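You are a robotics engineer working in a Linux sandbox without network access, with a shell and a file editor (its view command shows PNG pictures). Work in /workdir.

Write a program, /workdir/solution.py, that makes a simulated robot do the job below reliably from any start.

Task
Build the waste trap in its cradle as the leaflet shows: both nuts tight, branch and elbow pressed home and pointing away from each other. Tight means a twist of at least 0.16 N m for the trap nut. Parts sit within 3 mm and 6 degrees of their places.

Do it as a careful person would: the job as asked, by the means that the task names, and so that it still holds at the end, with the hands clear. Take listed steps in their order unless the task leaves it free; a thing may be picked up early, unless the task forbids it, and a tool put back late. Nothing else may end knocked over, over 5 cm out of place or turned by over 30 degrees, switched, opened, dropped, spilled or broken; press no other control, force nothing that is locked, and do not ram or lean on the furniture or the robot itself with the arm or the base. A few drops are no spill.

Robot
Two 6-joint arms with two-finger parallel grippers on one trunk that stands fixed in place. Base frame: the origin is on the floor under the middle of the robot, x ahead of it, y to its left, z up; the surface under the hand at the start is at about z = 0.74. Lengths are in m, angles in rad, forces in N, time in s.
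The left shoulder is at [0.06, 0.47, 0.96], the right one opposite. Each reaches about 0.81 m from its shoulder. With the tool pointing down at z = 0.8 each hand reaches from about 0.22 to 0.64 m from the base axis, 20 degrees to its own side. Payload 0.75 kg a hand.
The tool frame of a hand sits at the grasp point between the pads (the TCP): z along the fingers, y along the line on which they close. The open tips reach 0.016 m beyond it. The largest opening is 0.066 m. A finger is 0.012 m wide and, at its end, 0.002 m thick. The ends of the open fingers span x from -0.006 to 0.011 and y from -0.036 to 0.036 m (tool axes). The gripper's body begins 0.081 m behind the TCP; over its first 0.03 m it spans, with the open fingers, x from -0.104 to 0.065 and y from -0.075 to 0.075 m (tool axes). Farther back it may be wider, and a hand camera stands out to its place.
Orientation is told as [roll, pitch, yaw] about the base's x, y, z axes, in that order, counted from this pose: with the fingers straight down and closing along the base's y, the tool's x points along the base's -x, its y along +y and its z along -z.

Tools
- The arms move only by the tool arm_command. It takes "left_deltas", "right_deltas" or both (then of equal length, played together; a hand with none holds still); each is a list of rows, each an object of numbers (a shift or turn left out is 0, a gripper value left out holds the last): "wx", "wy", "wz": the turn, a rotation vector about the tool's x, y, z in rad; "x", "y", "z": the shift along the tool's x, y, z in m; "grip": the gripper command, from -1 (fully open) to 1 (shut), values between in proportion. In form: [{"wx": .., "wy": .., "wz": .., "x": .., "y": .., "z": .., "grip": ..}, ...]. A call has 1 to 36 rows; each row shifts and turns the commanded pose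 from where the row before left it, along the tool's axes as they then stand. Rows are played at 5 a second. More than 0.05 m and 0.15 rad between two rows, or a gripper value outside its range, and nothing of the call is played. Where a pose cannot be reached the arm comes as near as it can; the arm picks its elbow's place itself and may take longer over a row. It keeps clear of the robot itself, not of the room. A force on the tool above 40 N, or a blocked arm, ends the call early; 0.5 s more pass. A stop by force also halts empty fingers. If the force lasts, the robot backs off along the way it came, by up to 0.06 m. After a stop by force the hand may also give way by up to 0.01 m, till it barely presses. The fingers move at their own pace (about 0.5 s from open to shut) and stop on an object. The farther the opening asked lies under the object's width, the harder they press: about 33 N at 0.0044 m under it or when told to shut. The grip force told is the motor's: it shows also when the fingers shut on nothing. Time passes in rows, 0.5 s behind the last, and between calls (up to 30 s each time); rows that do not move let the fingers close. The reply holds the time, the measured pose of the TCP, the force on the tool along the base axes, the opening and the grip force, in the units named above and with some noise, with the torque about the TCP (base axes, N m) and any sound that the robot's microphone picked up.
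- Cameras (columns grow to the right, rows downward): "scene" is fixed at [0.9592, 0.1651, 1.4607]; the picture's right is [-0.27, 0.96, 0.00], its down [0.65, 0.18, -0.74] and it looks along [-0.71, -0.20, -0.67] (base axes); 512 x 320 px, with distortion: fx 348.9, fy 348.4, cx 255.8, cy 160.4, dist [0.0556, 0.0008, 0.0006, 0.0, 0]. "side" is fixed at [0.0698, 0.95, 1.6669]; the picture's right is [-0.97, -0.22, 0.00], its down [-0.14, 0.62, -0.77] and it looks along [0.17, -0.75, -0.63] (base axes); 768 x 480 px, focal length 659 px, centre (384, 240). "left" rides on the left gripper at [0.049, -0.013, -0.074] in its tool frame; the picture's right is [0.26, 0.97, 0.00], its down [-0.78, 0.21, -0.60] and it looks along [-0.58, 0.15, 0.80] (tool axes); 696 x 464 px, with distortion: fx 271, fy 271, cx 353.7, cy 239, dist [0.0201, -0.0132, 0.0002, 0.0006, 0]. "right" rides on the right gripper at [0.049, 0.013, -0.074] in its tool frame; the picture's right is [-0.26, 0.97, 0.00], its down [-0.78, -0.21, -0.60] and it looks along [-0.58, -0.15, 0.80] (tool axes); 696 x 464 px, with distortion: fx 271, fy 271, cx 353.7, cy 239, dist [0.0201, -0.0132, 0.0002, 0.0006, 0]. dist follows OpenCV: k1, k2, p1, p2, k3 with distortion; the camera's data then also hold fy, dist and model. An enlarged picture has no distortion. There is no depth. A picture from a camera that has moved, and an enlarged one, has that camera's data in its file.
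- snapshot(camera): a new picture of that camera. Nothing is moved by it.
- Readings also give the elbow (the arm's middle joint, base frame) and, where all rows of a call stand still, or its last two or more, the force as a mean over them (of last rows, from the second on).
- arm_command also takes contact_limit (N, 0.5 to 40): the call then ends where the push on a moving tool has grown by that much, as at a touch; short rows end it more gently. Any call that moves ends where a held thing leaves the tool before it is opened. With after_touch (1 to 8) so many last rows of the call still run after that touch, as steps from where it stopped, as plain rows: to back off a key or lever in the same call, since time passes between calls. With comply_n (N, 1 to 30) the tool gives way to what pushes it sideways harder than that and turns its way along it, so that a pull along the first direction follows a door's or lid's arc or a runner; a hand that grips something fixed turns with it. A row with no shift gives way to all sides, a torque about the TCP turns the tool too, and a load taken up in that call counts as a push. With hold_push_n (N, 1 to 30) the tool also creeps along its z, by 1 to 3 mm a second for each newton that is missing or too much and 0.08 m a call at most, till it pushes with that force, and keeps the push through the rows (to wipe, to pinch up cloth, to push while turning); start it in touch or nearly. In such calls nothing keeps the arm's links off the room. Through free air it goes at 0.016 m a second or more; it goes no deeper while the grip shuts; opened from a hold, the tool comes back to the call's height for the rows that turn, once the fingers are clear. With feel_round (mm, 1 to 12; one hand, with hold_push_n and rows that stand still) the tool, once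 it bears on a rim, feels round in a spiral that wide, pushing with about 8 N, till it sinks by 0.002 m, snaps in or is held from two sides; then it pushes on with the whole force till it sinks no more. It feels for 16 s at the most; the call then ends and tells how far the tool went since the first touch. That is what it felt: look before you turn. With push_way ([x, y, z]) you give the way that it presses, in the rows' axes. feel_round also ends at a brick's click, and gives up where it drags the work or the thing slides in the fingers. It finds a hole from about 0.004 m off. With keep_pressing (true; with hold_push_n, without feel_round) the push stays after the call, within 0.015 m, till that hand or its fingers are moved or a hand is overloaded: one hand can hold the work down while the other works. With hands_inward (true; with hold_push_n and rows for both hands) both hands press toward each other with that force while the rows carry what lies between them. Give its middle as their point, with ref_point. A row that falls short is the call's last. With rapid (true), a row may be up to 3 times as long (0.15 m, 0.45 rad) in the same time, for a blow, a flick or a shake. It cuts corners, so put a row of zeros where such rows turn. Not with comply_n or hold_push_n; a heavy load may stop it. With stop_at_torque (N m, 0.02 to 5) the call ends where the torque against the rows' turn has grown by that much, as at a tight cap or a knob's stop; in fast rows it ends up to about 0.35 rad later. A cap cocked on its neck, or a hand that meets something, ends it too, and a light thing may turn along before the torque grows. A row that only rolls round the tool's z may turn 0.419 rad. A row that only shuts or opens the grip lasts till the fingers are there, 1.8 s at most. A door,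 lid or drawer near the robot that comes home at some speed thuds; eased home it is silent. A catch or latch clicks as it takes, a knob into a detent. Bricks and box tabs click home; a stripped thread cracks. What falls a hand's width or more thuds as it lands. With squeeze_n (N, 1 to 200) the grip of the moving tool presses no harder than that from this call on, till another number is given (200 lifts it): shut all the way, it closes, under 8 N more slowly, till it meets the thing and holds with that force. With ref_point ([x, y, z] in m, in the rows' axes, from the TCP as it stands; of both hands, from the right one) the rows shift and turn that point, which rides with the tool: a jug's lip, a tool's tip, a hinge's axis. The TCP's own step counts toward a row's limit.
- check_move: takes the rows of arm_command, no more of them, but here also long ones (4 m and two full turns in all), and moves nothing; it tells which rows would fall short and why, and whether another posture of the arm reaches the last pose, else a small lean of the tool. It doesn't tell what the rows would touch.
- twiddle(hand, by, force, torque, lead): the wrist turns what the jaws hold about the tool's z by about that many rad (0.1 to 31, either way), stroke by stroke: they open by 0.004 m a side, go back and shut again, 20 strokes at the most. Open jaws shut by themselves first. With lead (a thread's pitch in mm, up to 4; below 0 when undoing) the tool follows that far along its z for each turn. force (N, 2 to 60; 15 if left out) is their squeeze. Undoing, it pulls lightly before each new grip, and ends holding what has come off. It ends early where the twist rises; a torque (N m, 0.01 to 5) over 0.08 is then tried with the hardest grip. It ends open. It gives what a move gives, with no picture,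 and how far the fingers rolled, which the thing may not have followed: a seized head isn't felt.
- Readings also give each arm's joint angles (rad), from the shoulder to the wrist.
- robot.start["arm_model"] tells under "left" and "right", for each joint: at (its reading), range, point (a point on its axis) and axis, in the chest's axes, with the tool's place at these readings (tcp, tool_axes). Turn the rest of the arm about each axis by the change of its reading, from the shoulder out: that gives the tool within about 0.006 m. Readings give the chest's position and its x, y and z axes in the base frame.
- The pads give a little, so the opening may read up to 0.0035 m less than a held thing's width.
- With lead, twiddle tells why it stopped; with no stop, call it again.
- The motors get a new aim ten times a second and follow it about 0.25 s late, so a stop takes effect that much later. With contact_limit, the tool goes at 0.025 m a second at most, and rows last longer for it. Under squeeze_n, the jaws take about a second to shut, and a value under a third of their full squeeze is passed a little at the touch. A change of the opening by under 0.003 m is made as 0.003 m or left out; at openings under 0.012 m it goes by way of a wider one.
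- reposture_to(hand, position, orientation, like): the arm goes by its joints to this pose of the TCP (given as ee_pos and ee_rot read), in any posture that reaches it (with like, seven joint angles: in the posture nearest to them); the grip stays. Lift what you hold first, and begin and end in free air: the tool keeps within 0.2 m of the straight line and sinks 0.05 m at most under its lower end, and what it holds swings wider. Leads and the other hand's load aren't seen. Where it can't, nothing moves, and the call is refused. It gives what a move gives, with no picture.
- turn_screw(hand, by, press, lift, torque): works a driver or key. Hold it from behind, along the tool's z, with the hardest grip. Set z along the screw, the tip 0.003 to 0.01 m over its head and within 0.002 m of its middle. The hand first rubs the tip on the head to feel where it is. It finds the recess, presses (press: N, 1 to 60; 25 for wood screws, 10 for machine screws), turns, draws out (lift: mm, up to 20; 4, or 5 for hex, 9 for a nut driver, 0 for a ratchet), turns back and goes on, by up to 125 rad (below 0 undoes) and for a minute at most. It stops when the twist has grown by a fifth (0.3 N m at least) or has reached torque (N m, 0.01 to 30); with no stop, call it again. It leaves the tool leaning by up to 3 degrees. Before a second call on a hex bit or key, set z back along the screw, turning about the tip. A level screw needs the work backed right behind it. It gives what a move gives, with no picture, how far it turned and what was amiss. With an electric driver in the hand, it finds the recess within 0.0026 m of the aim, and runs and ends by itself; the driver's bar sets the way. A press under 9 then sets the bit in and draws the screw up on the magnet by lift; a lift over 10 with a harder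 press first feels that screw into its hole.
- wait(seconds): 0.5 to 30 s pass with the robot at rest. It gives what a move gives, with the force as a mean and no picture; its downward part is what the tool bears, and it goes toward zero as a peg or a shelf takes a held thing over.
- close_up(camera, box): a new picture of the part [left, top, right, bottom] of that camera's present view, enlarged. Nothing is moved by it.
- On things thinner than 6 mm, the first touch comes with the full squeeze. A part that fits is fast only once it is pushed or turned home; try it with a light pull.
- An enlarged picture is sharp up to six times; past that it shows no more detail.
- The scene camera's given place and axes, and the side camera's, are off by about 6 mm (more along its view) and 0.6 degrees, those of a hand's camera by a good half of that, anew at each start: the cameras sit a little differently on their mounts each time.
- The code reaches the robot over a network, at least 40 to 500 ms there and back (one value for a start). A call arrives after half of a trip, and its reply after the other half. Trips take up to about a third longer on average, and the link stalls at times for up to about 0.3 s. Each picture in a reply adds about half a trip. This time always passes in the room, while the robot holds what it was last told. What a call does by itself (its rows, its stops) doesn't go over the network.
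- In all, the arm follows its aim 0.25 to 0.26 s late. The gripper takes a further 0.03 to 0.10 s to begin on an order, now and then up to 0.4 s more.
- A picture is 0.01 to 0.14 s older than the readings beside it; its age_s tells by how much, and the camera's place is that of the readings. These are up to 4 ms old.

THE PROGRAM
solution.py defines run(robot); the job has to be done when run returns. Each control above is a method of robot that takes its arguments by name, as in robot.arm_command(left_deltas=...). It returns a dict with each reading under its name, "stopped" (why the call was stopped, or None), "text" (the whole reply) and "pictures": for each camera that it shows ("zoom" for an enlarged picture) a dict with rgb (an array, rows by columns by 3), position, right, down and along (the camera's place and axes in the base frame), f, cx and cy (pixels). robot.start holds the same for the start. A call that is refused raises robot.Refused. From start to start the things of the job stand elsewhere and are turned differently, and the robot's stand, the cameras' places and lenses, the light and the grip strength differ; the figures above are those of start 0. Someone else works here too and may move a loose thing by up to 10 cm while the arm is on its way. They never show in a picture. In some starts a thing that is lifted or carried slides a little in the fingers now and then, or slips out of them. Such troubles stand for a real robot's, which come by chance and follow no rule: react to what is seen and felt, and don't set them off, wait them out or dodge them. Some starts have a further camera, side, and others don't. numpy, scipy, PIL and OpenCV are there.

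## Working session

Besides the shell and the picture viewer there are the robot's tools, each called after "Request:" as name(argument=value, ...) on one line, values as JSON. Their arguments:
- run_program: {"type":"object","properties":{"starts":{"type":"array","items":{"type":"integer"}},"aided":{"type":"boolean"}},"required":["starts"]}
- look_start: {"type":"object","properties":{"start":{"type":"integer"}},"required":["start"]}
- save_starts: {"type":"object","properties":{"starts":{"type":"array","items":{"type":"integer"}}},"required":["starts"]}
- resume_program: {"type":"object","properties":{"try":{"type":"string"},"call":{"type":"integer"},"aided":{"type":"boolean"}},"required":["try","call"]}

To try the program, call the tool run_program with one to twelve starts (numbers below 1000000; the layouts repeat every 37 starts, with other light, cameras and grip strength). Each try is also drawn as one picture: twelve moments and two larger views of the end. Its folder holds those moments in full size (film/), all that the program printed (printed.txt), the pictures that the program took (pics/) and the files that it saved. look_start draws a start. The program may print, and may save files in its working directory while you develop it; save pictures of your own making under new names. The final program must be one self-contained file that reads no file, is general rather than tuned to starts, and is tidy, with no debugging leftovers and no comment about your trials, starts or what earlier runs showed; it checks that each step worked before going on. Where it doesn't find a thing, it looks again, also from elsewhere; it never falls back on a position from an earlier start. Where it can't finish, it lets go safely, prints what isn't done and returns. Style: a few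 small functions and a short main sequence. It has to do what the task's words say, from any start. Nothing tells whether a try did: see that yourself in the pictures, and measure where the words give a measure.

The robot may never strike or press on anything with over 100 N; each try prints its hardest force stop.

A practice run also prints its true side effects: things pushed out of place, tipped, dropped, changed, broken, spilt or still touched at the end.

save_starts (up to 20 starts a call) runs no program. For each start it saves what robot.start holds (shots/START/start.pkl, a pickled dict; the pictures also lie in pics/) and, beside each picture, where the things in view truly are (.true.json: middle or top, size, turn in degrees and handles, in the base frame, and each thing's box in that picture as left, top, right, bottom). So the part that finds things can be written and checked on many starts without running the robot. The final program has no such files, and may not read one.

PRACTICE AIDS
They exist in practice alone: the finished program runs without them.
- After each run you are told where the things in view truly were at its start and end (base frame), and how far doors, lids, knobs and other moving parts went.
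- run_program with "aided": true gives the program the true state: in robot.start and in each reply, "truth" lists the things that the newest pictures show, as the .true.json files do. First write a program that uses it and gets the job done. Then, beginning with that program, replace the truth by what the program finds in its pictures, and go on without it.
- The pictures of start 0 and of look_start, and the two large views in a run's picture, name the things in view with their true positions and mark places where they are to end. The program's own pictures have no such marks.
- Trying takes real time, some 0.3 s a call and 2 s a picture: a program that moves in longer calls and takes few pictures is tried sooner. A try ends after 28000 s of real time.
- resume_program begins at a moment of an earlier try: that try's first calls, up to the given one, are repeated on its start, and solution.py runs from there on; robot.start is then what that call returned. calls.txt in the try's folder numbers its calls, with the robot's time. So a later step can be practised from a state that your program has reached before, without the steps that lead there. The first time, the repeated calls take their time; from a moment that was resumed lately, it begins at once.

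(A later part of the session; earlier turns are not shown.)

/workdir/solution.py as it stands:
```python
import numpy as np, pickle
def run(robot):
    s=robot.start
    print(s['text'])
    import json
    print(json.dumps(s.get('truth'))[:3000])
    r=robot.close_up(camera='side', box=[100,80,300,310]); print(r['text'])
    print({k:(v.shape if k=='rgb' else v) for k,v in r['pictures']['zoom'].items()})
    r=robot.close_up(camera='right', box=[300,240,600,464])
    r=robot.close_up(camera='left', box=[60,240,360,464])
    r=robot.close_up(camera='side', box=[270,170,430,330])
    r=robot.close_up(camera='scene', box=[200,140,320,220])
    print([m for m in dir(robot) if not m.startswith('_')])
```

View /workdir/runs/003_start0/pics/002_zoom.png

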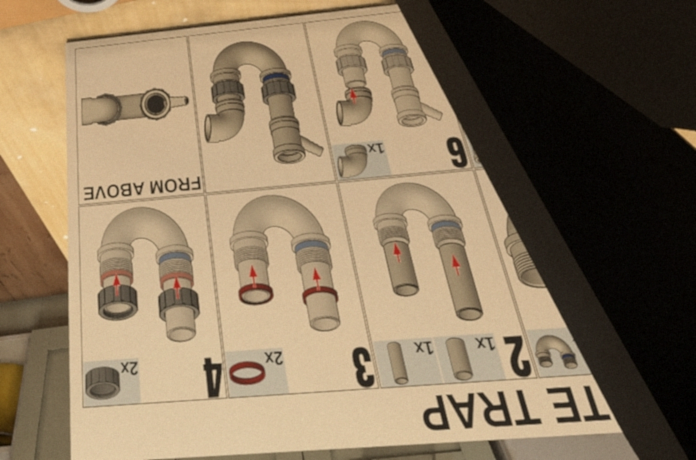

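View /workdir/runs/003_start0/pics/004_zoom.png

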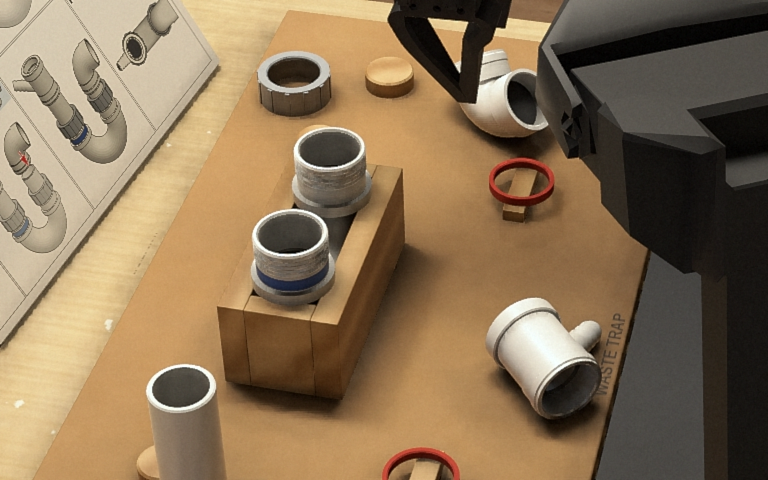

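View /workdir/runs/003_start0/film.png

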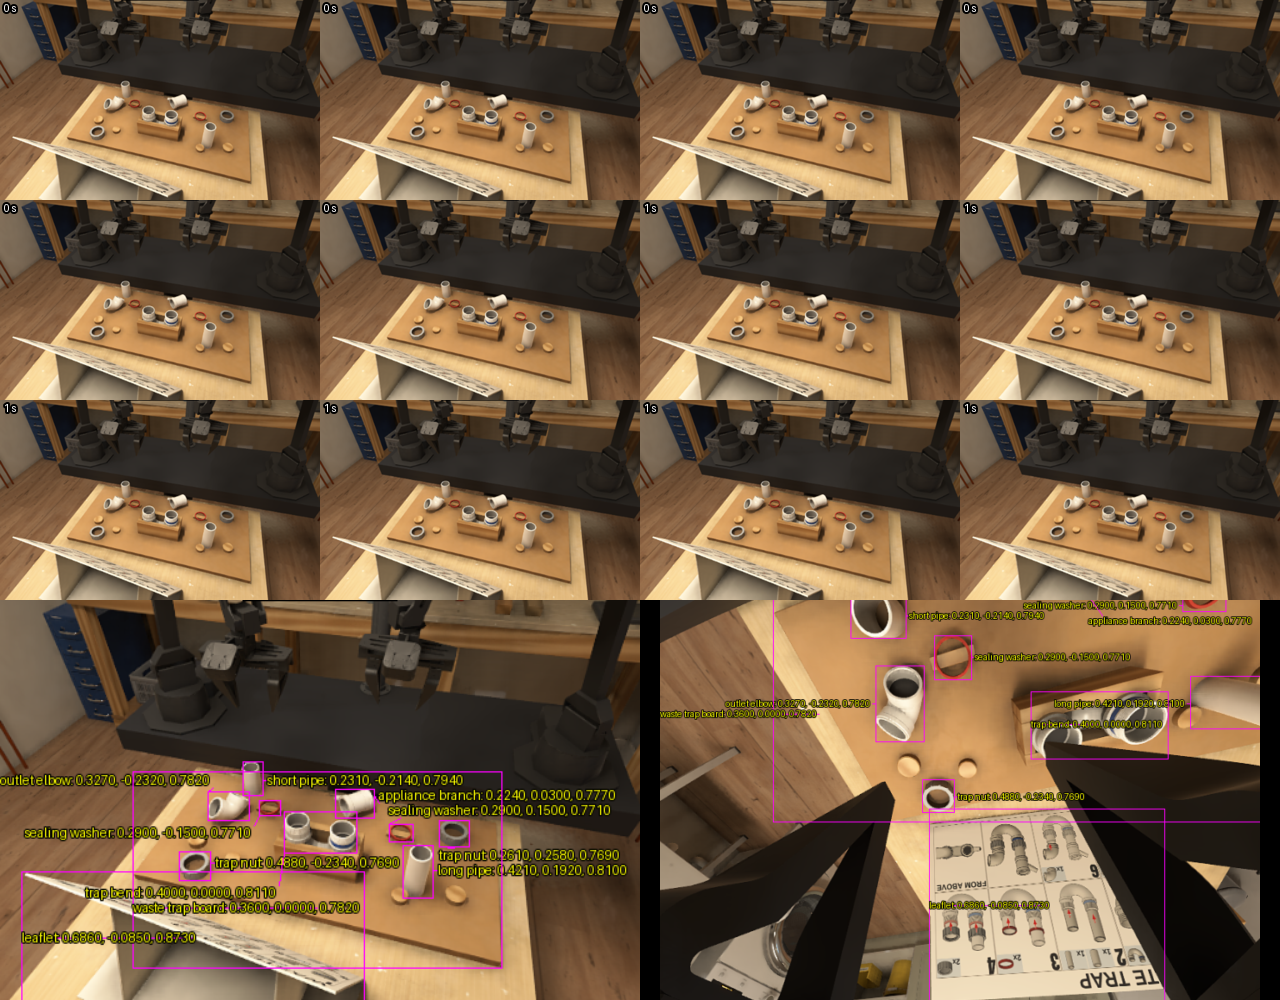

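```bash
mkdir -p /workdir/dev; cd /workdir; cat > dev/lib0.py <<'E'
import numpy as np, pickle, json, time
from scipy.spatial.transform import Rotation as Rot
R0=np.diag([-1.,1,-1])
np.set_printoptions(precision=4,suppress=True,linewidth=200)
def pose(r,h):
    return np.array(r[h+'_ee_pos']), Rot.from_euler('xyz',r[h+'_ee_rot']).as_matrix()@R0
def rpy(r,p,y): return Rot.from_euler('xyz',[r,p,y],degrees=True).as_matrix()@R0
def rows_between(p0,Ra,p1,Rb,step=0.03,turn=0.12,nmin=1):
    w=Rot.from_matrix(Ra.T@Rb).as_rotvec()
    n=max(nmin,int(np.ceil(max(np.linalg.norm(p1-p0)/step,np.linalg.norm(w)/turn))))
    rows=[];R=Ra
    for i in range(n):
        d=R.T@(p1-p0)/n
        rows.append(dict(x=d[0],y=d[1],z=d[2],wx=w[0]/n,wy=w[1]/n,wz=w[2]/n))
        R=R@Rot.from_rotvec(w/n).as_matrix()
    return [{k:float(v) for k,v in r.items()} for r in rows]
E
cat dev/lib0.py > solution.py; cat >> solution.py <<'E'
def run(robot):
    r=robot.start
    cmd={h:pose(r,h) for h in('left','right')}
    def go(h,p,R,**k):
        nonlocal r
        p=np.array(p,float)
        rows=rows_between(*cmd[h],p,R)
        t=time.time()
        r=robot.arm_command(**{h+'_deltas':rows},**k)
        cmd[h]=(p,R)
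        q,Q=pose(r,h)
        print(h,len(rows),'t',r['t'],'err',q-p,np.degrees(Rot.from_matrix(Q@R.T).as_rotvec()),r['stopped'],list(r['pictures']),'F',r[h+'_contact_force'],'real',round(time.time()-t,1))
        return r
    go('left',[0.27,0.3,1.07],rpy(0,0,0))
    print(r['text'])
    go('right',[0.47,-0.06,1.0],rpy(0,-20,0))
    print(r['text'])
    r=robot.close_up(camera='right', box=[0,0,696,464])
    go('right',[0.40,-0.06,1.05],rpy(0,-20,0))
    for i in range(3):
        go('right',cmd['right'][0],cmd['right'][1])
    for i in range(5):
        go('right',cmd['right'][0]+[0.001,0,0],cmd['right'][1])
    for i in range(5):
        go('right',cmd['right'][0]+[0,0.001,0],cmd['right'][1])
    for i in range(5):
        go('right',cmd['right'][0]+[0,0,0.001],cmd['right'][1])
    r=robot.snapshot(camera='right'); print(r['text'])
E
```

```text
(no output)
```

Request:
run_program(starts=[0], aided=true)

```text
start 0: the program ran to its end; ended at 19 s after 23 calls; force stops 0; side effects: none; picture: runs/005_start0/film.png
truly, at the start (base frame, m): long pipe middle [0.421, 0.192, 0.81], turned -56.0 degrees; sealing washer middle [0.29, 0.15, 0.771], turned -90.0 degrees; short pipe middle [0.231, -0.214, 0.794], turned 109.0 degrees; sealing washer middle [0.29, -0.15, 0.771], turned -90.0 degrees; trap nut middle [0.261, 0.258, 0.769], turned 30.0 degrees; appliance branch middle [0.224, 0.03, 0.777], turned 43.0 degrees; trap nut middle [0.488, -0.234, 0.769], turned -174.0 degrees; outlet elbow middle [0.327, -0.232, 0.782], turned 158.0 degrees; trap bend middle [0.4, 0.0, 0.811], turned -90.0 degrees; waste trap board middle [0.36, 0.0, 0.782], turned -90.0 degrees; leaflet middle [0.686, -0.085, 0.873], turned -96.0 degrees
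truly, at the end (base frame, m): long pipe middle [0.421, 0.192, 0.81], turned -56.0 degrees; sealing washer middle [0.29, 0.15, 0.771], turned -90.0 degrees; short pipe middle [0.231, -0.214, 0.794], turned 109.0 degrees; sealing washer middle [0.29, -0.15, 0.771], turned -90.0 degrees; trap nut middle [0.261, 0.258, 0.769], turned 30.0 degrees; appliance branch middle [0.224, 0.03, 0.777], turned 43.0 degrees; trap nut middle [0.488, -0.234, 0.769], turned -174.0 degrees; outlet elbow middle [0.327, -0.232, 0.782], turned 158.0 degrees; trap bend middle [0.4, 0.0, 0.811], turned -90.0 degrees; waste trap board middle [0.36, 0.0, 0.782], turned -90.0 degrees; leaflet middle [0.686, -0.085, 0.873], turned -96.0 degrees
t_ee_rot: [-0.002, -0.34, 0.0]
right_contact_force: [-13.6, -15.2, -6.6]
right_moment: [-0.19, 0.27, -0.12]
right_finger_gap: 0.0661
right_finger_force: 0.0
right_joint angles: [0.876, 0.675, 0.0, 0.78, -0.26, 1.468, 0.874]
right_elbow: [0.21, -0.2899, 1.1569]
right joints allow a turn about the tool's z of: [2.094, -3.84]
chest position: [0.0003, 0.0, 0.96]
chest axes: [[1.0, 0.0, 0.0], [0.0, 1.0, 0.0], [0.0, 0.0, 1.0]]
right 3 t 5.2 err [ 0.0029  0.0036 -0.0139] [-1.0296  0.8008  0.2078] None [] F [12.3, 18.2, 4.9] real 1.3
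right 1 t 6.0 err [ 0.0024  0.0033 -0.014 ] [-1.1375  0.8002  0.1694] None [] F [13.4, 17.8, 4.9] real 0.9
right 1 t 6.7 err [ 0.0025  0.0031 -0.0139] [-1.1375  0.8002  0.1694] None [] F [12.5, 16.9, 3.8] real 0.7
right 1 t 7.4 err [ 0.0024  0.003  -0.0138] [-1.1375  0.8002  0.1694] None [] F [11.6, 16.8, 3.5] real 0.6
right 1 t 8.2 err [ 0.0012  0.0027 -0.0137] [-1.2465  0.9142  0.1322] None [] F [4.0, 6.4, -2.4] real 0.7
right 1 t 8.9 err [ 0.      0.0025 -0.0137] [-1.2465  0.9142  0.1322] None [] F [0.9, 1.4, -4.4] real 0.6
right 1 t 9.7 err [-0.0011  0.0027 -0.0126] [-1.2465  0.9142  0.1322] None [] F [-3.5, -4.4, -7.3] real 0.7
right 1 t 10.4 err [-0.0015  0.0029 -0.0104] [-1.0283  0.6867  0.1495] None [] F [-4.2, -5.1, -6.9] real 0.7
right 1 t 11.2 err [-0.0019  0.0022 -0.0103] [-1.0276  0.6877  0.0349] None [] F [-1.4, -3.7, -5.6] real 0.8
right 1 t 12.0 err [-0.0016  0.0016 -0.0071] [-0.7563  0.5175  0.0155] None [] F [-6.0, -7.3, -8.2] real 0.7
right 1 t 12.8 err [-0.0015  0.0006 -0.0067] [-0.6487  0.5175  0.1115] None [] F [-0.9, -1.8, -2.4] real 0.9
right 1 t 13.6 err [-0.001  -0.     -0.0042] [-0.3775  0.2899 -0.0216] None [] F [-7.3, -10.8, -7.5] real 0.8
right 1 t 14.3 err [-0.0006 -0.0001  0.0003] [-0.1076  0.1185 -0.1537] None [] F [-10.2, -15.0, -8.7] real 0.6
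right 1 t 15.1 err [-0.0004 -0.0009  0.002 ] [ 0.1077  0.0036 -0.1327] None [] F [-11.0, -17.1, -7.8] real 0.7
right 1 t 15.8 err [-0.0008 -0.0007  0.0011] [ 0.      0.0038 -0.0573] None [] F [-9.2, -16.3, -8.1] real 0.7
right 1 t 16.6 err [-0.001  -0.0008  0.0014] [ 0.1077  0.0037 -0.0181] None [] F [-10.5, -16.7, -9.2] real 1.0
right 1 t 17.3 err [-0.0008 -0.0006  0.0008] [ 0.1077  0.0037 -0.0181] None [] F [-9.9, -16.7, -9.1] real 0.8
right 1 t 18.1 err [-0.0008 -0.0004  0.0028] [ 0.2152 -0.111  -0.036 ] None [] F [-11.9, -17.5, -8.2] real 0.7
right 1 t 18.8 err [-0.0009 -0.0007  0.0024] [ 0.2152 -0.111  -0.036 ] None [] F [-11.6, -17.9, -9.1] real 0.7
taken
```

```bash
cd /workdir; head -42 runs/005_start0/printed.txt; ls runs/005_start0/pics
```

```text
left 7 t 2.0 err [ 0.001  -0.0027 -0.0009] [-0.0004  0.4011  0.1146] None [] F [8.6, -6.7, 4.2] real 2.6
t: 2.0
left_ee_pos: [0.271, 0.2973, 1.0691]
left_ee_rot: [0.0, 0.007, 0.002]
left_contact_force: [8.6, -6.7, 4.2]
left_moment: [0.14, 0.04, 0.04]
left_finger_gap: 0.0661
left_finger_force: 0.1
left_joint angles: [0.684, -0.281, 0.0, 1.838, 0.003, 1.59, 0.686]
left_elbow: [0.0399, 0.4861, 1.265]
right_ee_pos: [0.3231, -0.1446, 1.0607]
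right_ee_rot: [-0.009, 0.003, 0.003]
right_contact_force: [-1.5, -4.2, -2.8]
right_moment: [0.16, -0.02, 0.04]
right_finger_gap: 0.0661
right_finger_force: 0.1
right_joint angles: [0.892, 0.209, 0.0, 1.297, -0.002, 1.644, 0.888]
right_elbow: [0.1359, -0.3762, 1.2408]
left joints allow a turn about the tool's z of: [3.665, -2.269]
chest position: [0.0003, 0.0, 0.96]
chest axes: [[1.0, 0.0, 0.0], [0.0, 1.0, 0.0], [0.0, 0.0, 1.0]]
right 7 t 4.0 err [-0.0031 -0.0009  0.0028] [-0.1079  0.5194 -0.0387] None [] F [-13.6, -15.2, -6.6] real 2.4
t: 4.0
left_ee_pos: [0.2709, 0.2985, 1.0686]
left_ee_rot: [0.0, 0.007, 0.004]
left_contact_force: [7.6, -6.9, 4.0]
left_moment: [0.06, 0.01, 0.05]
left_finger_gap: 0.0661
left_finger_force: 0.1
left_joint angles: [0.681, -0.284, 0.0, 1.843, 0.005, 1.59, 0.682]
left_elbow: [0.0391, 0.4871, 1.2649]
right_ee_pos: [0.4669, -0.0609, 1.0028]
right_ee_rot: [-0.002, -0.34, 0.0]
right_contact_force: [-13.6, -15.2, -6.6]
right_moment: [-0.19, 0.27, -0.12]
right_finger_gap: 0.0661
right_finger_force: 0.0
right_joint angles: [0.876, 0.675, 0.0, 0.78, -0.26, 1.468, 0.874]
right_elbow: [0.21, -0.2899, 1.1569]
right joints allow a turn about the tool's z of: [2.094, -3.84]
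chest position: [0.0003, 0.0, 0.96]
chest axes: [[1.0, 0.0, 0.0], [0.0, 1.0, 0.0], [0.0, 0.0, 1.0]]
000_left.json
000_left.png
000_right.json
000_right.png
000_scene.json
000_scene.png
000_side.json
000_side.png
003_zoom.json
003_zoom.png
026_right.json
026_right.png
```

View /workdir/runs/005_start0/pics/001_zoom.png

```text
The path /workdir/runs/005_start0/pics/001_zoom.png does not exist. Please provide a valid path.
```

View /workdir/runs/005_start0/pics/026_right.png

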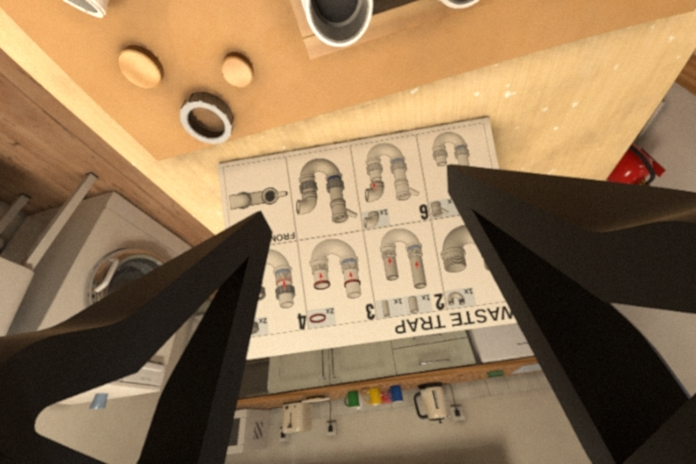

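```bash
cd /workdir; cat >> dev/lib0.py <<'E'
class Dev:
    def __init__(s,robot):
        s.robot=robot; s.r=robot.start; s.cmd={h:pose(s.r,h) for h in('left','right')}; s.n=0
    def go(s,h,p,R,**k):
        p=np.array(p,float)
        rows=rows_between(*s.cmd[h],p,R,step=k.pop('step',0.03))
        while rows:
            s.r=s.robot.arm_command(**{h+'_deltas':rows[:36]},**k); rows=rows[36:]
        s.cmd[h]=(p,R)
        q,Q=pose(s.r,h)
        print(h,'t',s.r['t'],'err',q-p,np.degrees(Rot.from_matrix(Q@R.T).as_rotvec()).round(1),s.r['stopped'],'F',s.r[h+'_contact_force'])
        return s.r
    def zoom_at(s,cam,P,half,tag=''):
        pic=s.robot.snapshot(camera=cam)['pictures'][cam]
        u,v,z=proj(pic,P); w=half*pic['f']/z
        H,W=pic['rgb'].shape[:2]
        box=[max(0,u-w*W/H),max(0,v-w),min(W,u+w*W/H),min(H,v+w)]
        r=s.robot.close_up(camera=cam,box=[int(b) for b in box])
        return r
def proj(pic,P):
    d=np.array(P)-pic['position']; z=d@pic['along']
    return pic['cx']+pic['f']*(d@pic['right'])/z, pic['cy']+pic['f']*(d@pic['down'])/z, z
E
cat dev/lib0.py > solution.py; cat >> solution.py <<'E'
def run(robot):
    D=Dev(robot)
    D.go('left',[0.27,0.3,1.07],rpy(0,0,0))
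    D.go('right',[0.46,-0.06,1.05],rpy(0,-45,0))
    D.zoom_at('right',[0.686,-0.085,0.873],0.16)
    D.go('right',[0.38,-0.25,1.0],rpy(0,0,0))
    for P in ([0.224,0.03,0.777],[0.327,-0.232,0.782],[0.4,0.045,0.84],[0.4,-0.045,0.84],[0.29,0.15,0.771],[0.261,0.258,0.769],[0.488,-0.234,0.769]):
        for c in ('side','scene'):
            D.zoom_at(c,P,0.05)
    D.go('right',[0.31,-0.23,0.88],rpy(0,0,0))
    D.zoom_at('right',[0.327,-0.232,0.782],0.06)
    D.go('right',[0.47,-0.23,0.86],rpy(0,0,0))
    D.zoom_at('right',[0.488,-0.234,0.769],0.05)
    D.go('right',[0.35,-0.23,0.96],rpy(0,0,0))
    D.go('right',[0.36,-0.0,0.93],rpy(0,0,0))
    D.zoom_at('right',[0.4,0,0.84],0.07)
    D.go('right',[0.35,-0.23,1.0],rpy(0,0,0))
    D.go('left',[0.25,0.03,0.89],rpy(0,0,0))
    D.zoom_at('left',[0.224,0.03,0.777],0.06)
    D.go('left',[0.28,0.15,0.83],rpy(0,0,0))
    D.zoom_at('left',[0.29,0.15,0.771],0.04)
    D.go('left',[0.27,0.26,0.85],rpy(0,0,0))
    D.zoom_at('left',[0.261,0.258,0.769],0.05)
E
```

```text
(no output)
```

Request:
run_program(starts=[0], aided=true)

```text
start 0: the program ran to its end; ended at 25 s after 53 calls; force stops 0; side effects: none; picture: runs/006_start0/film.png
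truly, at the start (base frame, m): long pipe middle [0.421, 0.192, 0.81], turned -56.0 degrees; sealing washer middle [0.29, 0.15, 0.771], turned -90.0 degrees; short pipe middle [0.231, -0.214, 0.794], turned 109.0 degrees; sealing washer middle [0.29, -0.15, 0.771], turned -90.0 degrees; trap nut middle [0.261, 0.258, 0.769], turned 30.0 degrees; appliance branch middle [0.224, 0.03, 0.777], turned 43.0 degrees; trap nut middle [0.488, -0.234, 0.769], turned -174.0 degrees; outlet elbow middle [0.327, -0.232, 0.782], turned 158.0 degrees; trap bend middle [0.4, 0.0, 0.811], turned -90.0 degrees; waste trap board middle [0.36, 0.0, 0.782], turned -90.0 degrees; leaflet middle [0.686, -0.085, 0.873], turned -96.0 degrees
truly, at the end (base frame, m): long pipe middle [0.421, 0.192, 0.81], turned -56.0 degrees; sealing washer middle [0.29, 0.15, 0.771], turned -90.0 degrees; short pipe middle [0.231, -0.214, 0.794], turned 109.0 degrees; sealing washer middle [0.29, -0.15, 0.771], turned -90.0 degrees; trap nut middle [0.261, 0.258, 0.769], turned 30.0 degrees; appliance branch middle [0.224, 0.03, 0.777], turned 43.0 degrees; trap nut middle [0.488, -0.234, 0.769], turned -174.0 degrees; outlet elbow middle [0.327, -0.232, 0.782], turned 158.0 degrees; waste trap board middle [0.36, 0.0, 0.782], turned -90.0 degrees; trap bend middle [0.4, 0.0, 0.811], turned -90.0 degrees; leaflet middle [0.686, -0.085, 0.873], turned -96.0 degrees
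left t 2.0 err [ 0.0012 -0.0024 -0.0008] [0.2 0.4 0.2] None F [8.6, -6.8, 4.0]
right t 4.0 err [-0.0019 -0.0032  0.0023] [ 0.   0.6 -0.1] None F [-8.0, -12.6, -4.7]
right t 6.3 err [ 0.0015  0.0029 -0.0044] [-0.1  0.5 -0.2] None F [10.8, 7.8, -0.2]
right t 10.3 err [0.0021 0.0023 0.0097] [ 0.8 -0.4  0.1] None F [1.7, 0.9, 5.1]
right t 12.3 err [-0.0018  0.0016  0.0026] [ 0.4 -0.1  0.1] None F [-11.9, -6.4, -0.4]
right t 14.2 err [ 0.0033  0.0005 -0.0076] [-0.   0.7  0.1] None F [10.3, 7.2, -0.9]
right t 16.3 err [ 0.0016 -0.0004  0.0031] [ 0.2 -0.1  0.2] None F [-12.7, -19.1, -4.1]
right t 18.9 err [ 0.0022  0.0023 -0.0048] [-0.3  0.6  0.1] None F [9.9, 8.6, 1.3]
left t 21.6 err [0.0008 0.0045 0.0051] [ 0.2 -0.1  0.1] None F [-5.1, 12.6, -0.3]
left t 23.4 err [-0.0013  0.0007 -0.0062] [ 1.1  0.7 -0. ] None F [7.9, -11.3, -4.6]
left t 24.9 err [-0.0006 -0.0026 -0.0045] [ 0.4  0.7 -0.2] None F [7.7, -8.3, -2.8]
```

```bash
cd /workdir; ls runs/006_start0/pics/*zoom.png | xargs -n1 basename | tr '\n' ' '; cat > dev/mont.py <<'E'
import sys,cv2,numpy as np
def mont(files,out,cols=3,w=512,rot=False):
    ims=[]
    for f in files:
        im=cv2.imread(f) if isinstance(f,str) else f
        if rot: im=im[::-1,::-1].copy()
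        h=int(w*2/3); s=min(w/im.shape[1],h/im.shape[0]); im=cv2.resize(im,None,fx=s,fy=s,interpolation=cv2.INTER_AREA)
        c=np.zeros((h,w,3),np.uint8); c[:im.shape[0],:im.shape[1]]=im[:h,:w]
        if isinstance(f,str): cv2.putText(c,f.split('/')[-1][:-4],(3,12),0,0.45,(0,255,255),1)
        ims.append(c)
    while len(ims)%cols: ims.append(np.zeros_like(ims[0]))
    cv2.imwrite(out,np.vstack([np.hstack(ims[i:i+cols]) for i in range(0,len(ims),cols)]))
if __name__=='__main__':
    mont(sys.argv[4:],sys.argv[1],int(sys.argv[2]),int(sys.argv[3]))
E
F=$(ls runs/006_start0/pics/*zoom.png); python3 -c "
import cv2,glob
f=sorted(glob.glob('runs/006_start0/pics/*zoom.png'))
im=cv2.imread(f[0])[::-1,::-1]; cv2.imwrite('pics/a.png',cv2.resize(im,None,fx=1.6,fy=1.6,interpolation=cv2.INTER_CUBIC))
import sys; sys.path.insert(0,'dev'); from mont import mont
mont(f[1:9],'pics/b.png',3,480); mont(f[15:],'pics/c.png',2,696)
"
```

```text
004_zoom.png 008_zoom.png 010_zoom.png 012_zoom.png 014_zoom.png 016_zoom.png 018_zoom.png 020_zoom.png 022_zoom.png 024_zoom.png 026_zoom.png 028_zoom.png 030_zoom.png 032_zoom.png 034_zoom.png 037_zoom.png 040_zoom.png 045_zoom.png 050_zoom.png 053_zoom.png 056_zoom.png 
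```

View /workdir/pics/a.png

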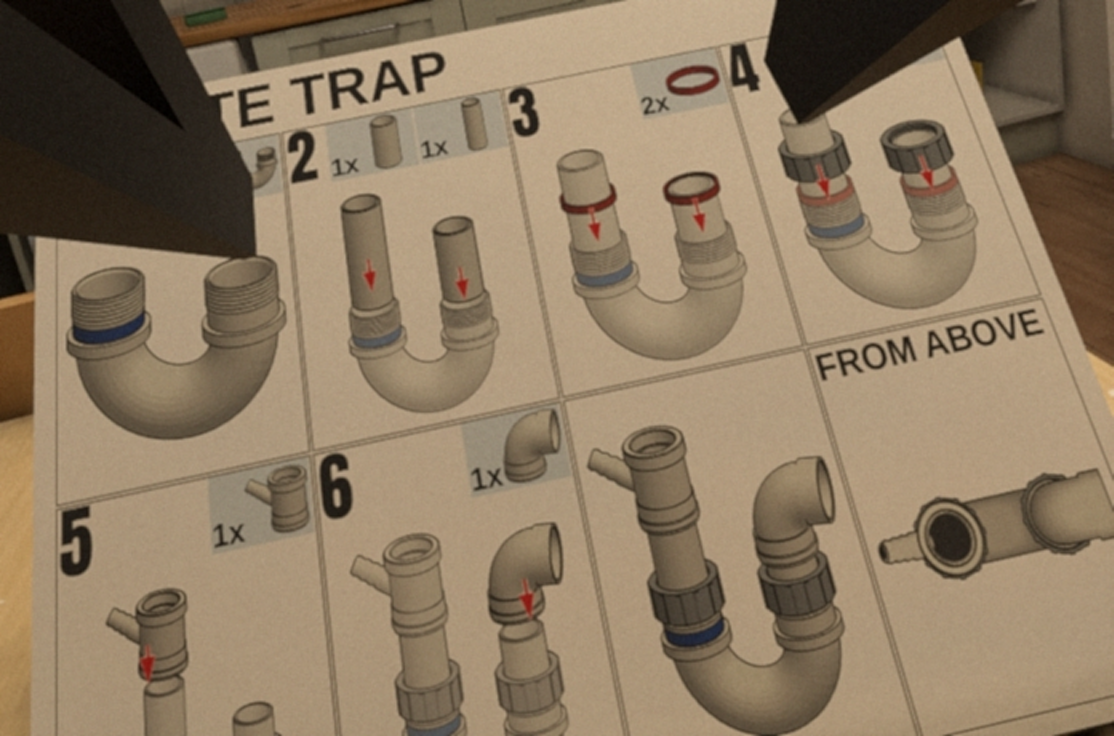

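View /workdir/pics/b.png

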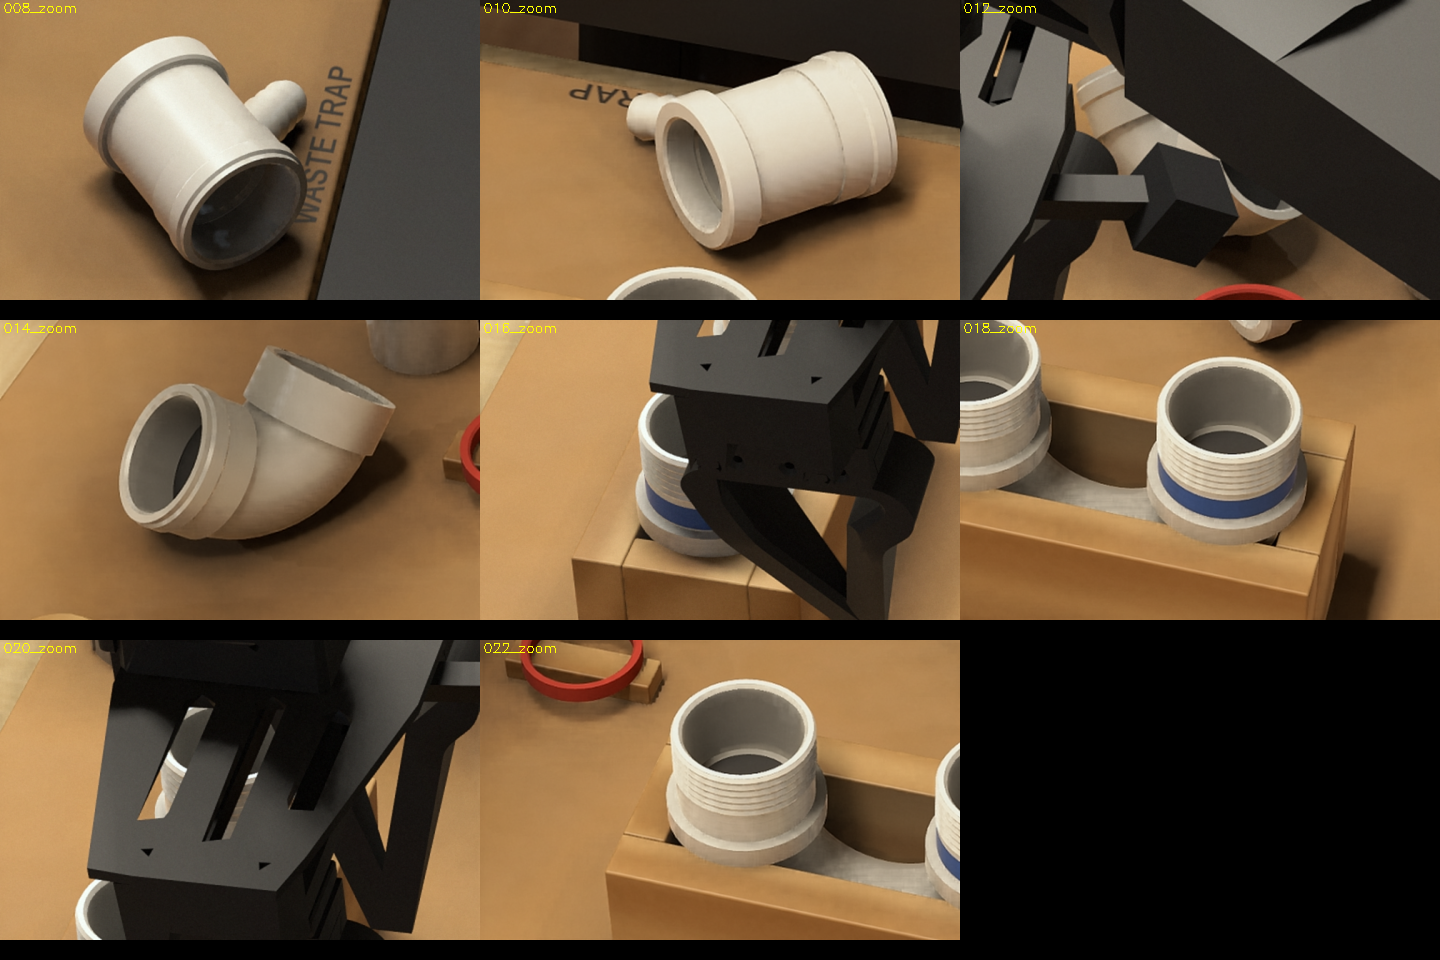

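View /workdir/pics/c.png

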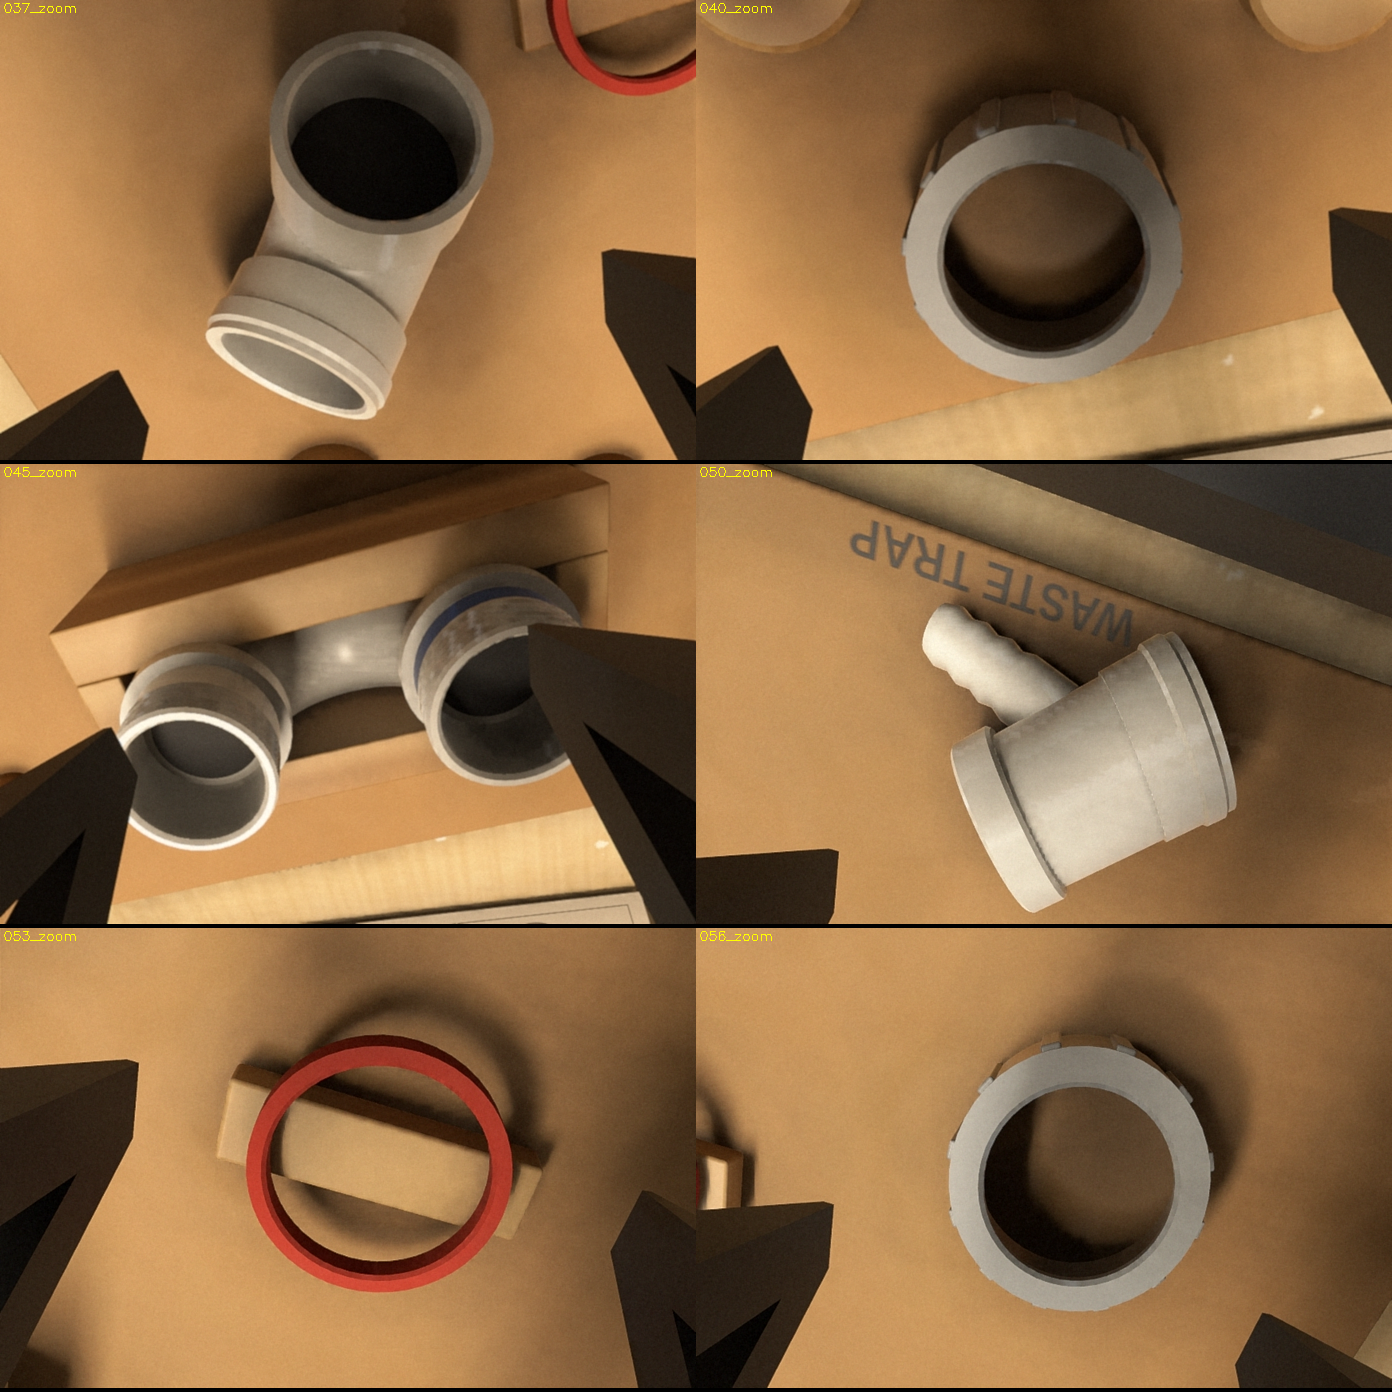

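```bash
cd /workdir; python3 -c "
import pickle,numpy as np
for i in range(37):
    s=pickle.load(open(f'shots/{i}/start.pkl','rb'))
    m=s['arm_model']
    print(i,s['chest position'],m['left']['point'][1],m['right']['point'][1],s['left_ee_pos'],s['right_ee_pos'],list(s['pictures']),np.round(s['pictures']['scene']['position'],2),s['pictures']['scene']['f'],s['pictures']['left']['f'],s['pictures']['left']['rgb'].shape[:2]) if i%3==0 or i in(23,25) else 0
"
```

```text
0 [0.0003, 0.0, 0.96] [0.06, 0.47, 0.0] [0.06, -0.47, 0.0] [0.2697, 0.1072, 1.0678] [0.3229, -0.1446, 1.0606] ['scene', 'right', 'left', 'side'] [0.96 0.17 1.46] 348.9 271.0 (464, 696)
3 [0.0001, -0.0002, 0.96] [0.06, 0.47, 0.0] [0.06, -0.47, 0.0] [0.2827, 0.0668, 1.0707] [0.318, -0.1556, 1.0363] ['scene', 'right', 'left', 'side'] [0.19 0.43 1.71] 361.5 271.0 (464, 696)
6 [-0.0002, -0.0001, 0.9599] [0.06, 0.47, 0.0] [0.06, -0.47, 0.0] [0.3283, 0.1335, 1.0359] [0.3056, -0.1799, 1.1054] ['scene', 'right', 'left', 'side'] [-0.02  0.17  2.15] 423.4 271.0 (464, 696)
9 [0.0001, -0.0001, 0.9601] [0.06, 0.47, 0.0] [0.06, -0.47, 0.0] [0.3348, 0.2513, 1.105] [0.2895, -0.0152, 1.0662] ['scene', 'right', 'left', 'side'] [ 0.16 -0.72  1.77] 423.4 271.0 (464, 696)
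12 [0.0001, 0.0, 0.9601] [0.06, 0.47, 0.0] [0.06, -0.47, 0.0] [0.2992, 0.2932, 1.1367] [0.2895, 0.0125, 1.0084] ['scene', 'right', 'left', 'side'] [0.31 0.83 1.55] 417.7 271.0 (464, 696)
15 [0.0001, -0.0001, 0.96] [0.06, 0.47, 0.0] [0.06, -0.47, 0.0] [0.2832, 0.063, 1.0493] [0.3521, -0.2259, 1.0504] ['scene', 'right', 'left', 'side'] [0.12 0.82 1.79] 423.4 271.0 (464, 696)
18 [0.0, -0.0001, 0.96] [0.06, 0.47, 0.0] [0.06, -0.47, 0.0] [0.3649, 0.2049, 1.0099] [0.2751, -0.0926, 1.0658] ['scene', 'right', 'left', 'side'] [0.06 0.89 1.37] 423.4 271.0 (464, 696)
21 [-0.0, -0.0001, 0.96] [0.06, 0.47, 0.0] [0.06, -0.47, 0.0] [0.3508, 0.0468, 1.009] [0.309, -0.1739, 1.1129] ['scene', 'right', 'left', 'side'] [-0.23 -0.45  1.48] 423.4 271.0 (464, 696)
23 [-0.0001, -0.0001, 0.9601] [0.06, 0.47, 0.0] [0.06, -0.47, 0.0] [0.3542, 0.0096, 1.0088] [0.2832, -0.2124, 1.1254] ['scene', 'right', 'left', 'side'] [ 0.23 -0.64  1.66] 344.8 271.0 (464, 696)
24 [0.0001, 0.0, 0.96] [0.06, 0.47, 0.0] [0.06, -0.47, 0.0] [0.2858, 0.0514, 1.0718] [0.3087, -0.1733, 1.0618] ['scene', 'right', 'left', 'side'] [ 0.69 -0.61  1.48] 344.5 271.0 (464, 696)
25 [0.0002, 0.0001, 0.96] [0.06, 0.47, 0.0] [0.06, -0.47, 0.0] [0.3577, 0.2177, 1.0703] [0.342, -0.0907, 1.0097] ['scene', 'right', 'left', 'side'] [0.83 0.5  1.63] 342.7 271.0 (464, 696)
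27 [-0.0001, 0.0001, 0.96] [0.06, 0.47, 0.0] [0.06, -0.47, 0.0] [0.405, 0.4193, 1.0833] [0.2894, -0.0036, 1.009] ['scene', 'right', 'left', 'side'] [0.01 0.8  1.39] 423.4 271.0 (464, 696)
30 [0.0001, -0.0, 0.9603] [0.06, 0.47, 0.0] [0.06, -0.47, 0.0] [0.357, 0.2186, 1.0664] [0.3334, -0.1187, 1.031] ['scene', 'right', 'left', 'side'] [-0.63 -1.29  2.31] 423.4 271.0 (464, 696)
33 [-0.0001, -0.0, 0.96] [0.06, 0.47, 0.0] [0.06, -0.47, 0.0] [0.3501, 0.0528, 1.0098] [0.3205, -0.2694, 1.1321] ['scene', 'right', 'left', 'side'] [ 1.05 -0.1   1.43] 372.4 271.0 (464, 696)
36 [-0.0001, -0.0002, 0.9601] [0.06, 0.47, 0.0] [0.06, -0.47, 0.0] [0.3409, 0.0968, 1.0098] [0.3394, -0.2443, 1.1025] ['scene', 'right', 'left', 'side'] [ 0.19 -0.86  1.5 ] 409.7 271.0 (464, 696)
```

```bash
cd /workdir
cat >> dev/lib0.py <<'E'
def hat(v): return np.array([[0,-v[2],v[1]],[v[2],0,-v[0]],[-v[1],v[0],0]])
def rod(a,t):
    K=hat(a); return np.eye(3)+np.sin(t)*K+(1-np.cos(t))*K@K
class Kin:
    def __init__(s,m,chest=(0,0,0.96)):
        k=[0,1,3,4,5,6]
        s.at=np.array(m['at'])[k]; s.P=np.array(m['point'])[k]+chest; s.A=np.array(m['axis'])[k]; s.A/=np.linalg.norm(s.A,axis=1)[:,None]
        s.lim=np.array(m['range'])[k]; s.tcp=np.array(m['tcp'])+chest; s.R=Rot.from_matrix(np.array(m['tool_axes']).T).as_matrix()
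    def fk(s,q,jac=False):
        R=np.eye(3);t=np.zeros(3);P=[];A=[]
        for i in range(6):
            P.append(R@s.P[i]+t);A.append(R@s.A[i])
            Ri=rod(s.A[i],q[i]-s.at[i]); t=t+R@(s.P[i]-Ri@s.P[i]); R=R@Ri
        p=R@s.tcp+t; R=R@s.R
        if not jac: return p,R
        P=np.array(P);A=np.array(A)
        return p,R,np.vstack([np.cross(A,p-P).T,A.T])
    def ik(s,p,R,q):
        q=np.array(q,float)
        for i in range(50):
            a,B,J=s.fk(q,True)
            e=np.r_[p-a,Rot.from_matrix(R@B.T).as_rotvec()]
            if np.linalg.norm(e)<1e-7: break
            d=np.linalg.solve(J.T@J+1e-6*np.eye(6),J.T@e); q+=d*min(1,0.3/np.abs(d).max())
        return q
def joints(r,h): return np.array(r[h+'_joint angles'])[[0,1,3,4,5,6]]
def outward(h,p,tilt,dyaw=0):
    yaw=np.degrees(np.arctan2(p[1]-(0.47 if h=='left' else -0.47),p[0]-0.06))
    return rpy(0,-tilt,yaw+dyaw)
E
cat dev/lib0.py > solution.py; cat >> solution.py <<'E'
def run(robot):
    D=Dev(robot); log=[]
    rng=np.random.default_rng(0)
    D.go('left',[0.27,0.35,1.07],rpy(0,0,0))
    def go(p,R,**k):
        r=D.go('right',p,R,**k); log.append((np.array(p),R,{a:b for a,b in r.items() if a not in('pictures','truth')}))
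    for p0,tilt in(([0.4,-0.045,0.95],30),([0.3,-0.25,0.92],20)):
        p0=np.array(p0); R=outward('right',p0,tilt)
        go(p0,R)
        for i in range(12):
            go(p0+rng.uniform(-1,1,3)*0.025,Rot.from_rotvec(rng.uniform(-1,1,3)*0.08).as_matrix()@R)
        go(p0,R)
        for ax in range(3):
            for s in (1,2,3,4,5,4,3,2,1,0):
                go(p0+np.eye(3)[ax]*0.002*s,R)
        r=robot.wait(seconds=10); log.append((p0,R,{a:b for a,b in r.items() if a not in('pictures','truth')}))
    pickle.dump((robot.start['arm_model'],log),open('log.pkl','wb'))
E
```

```text
(no output)
```

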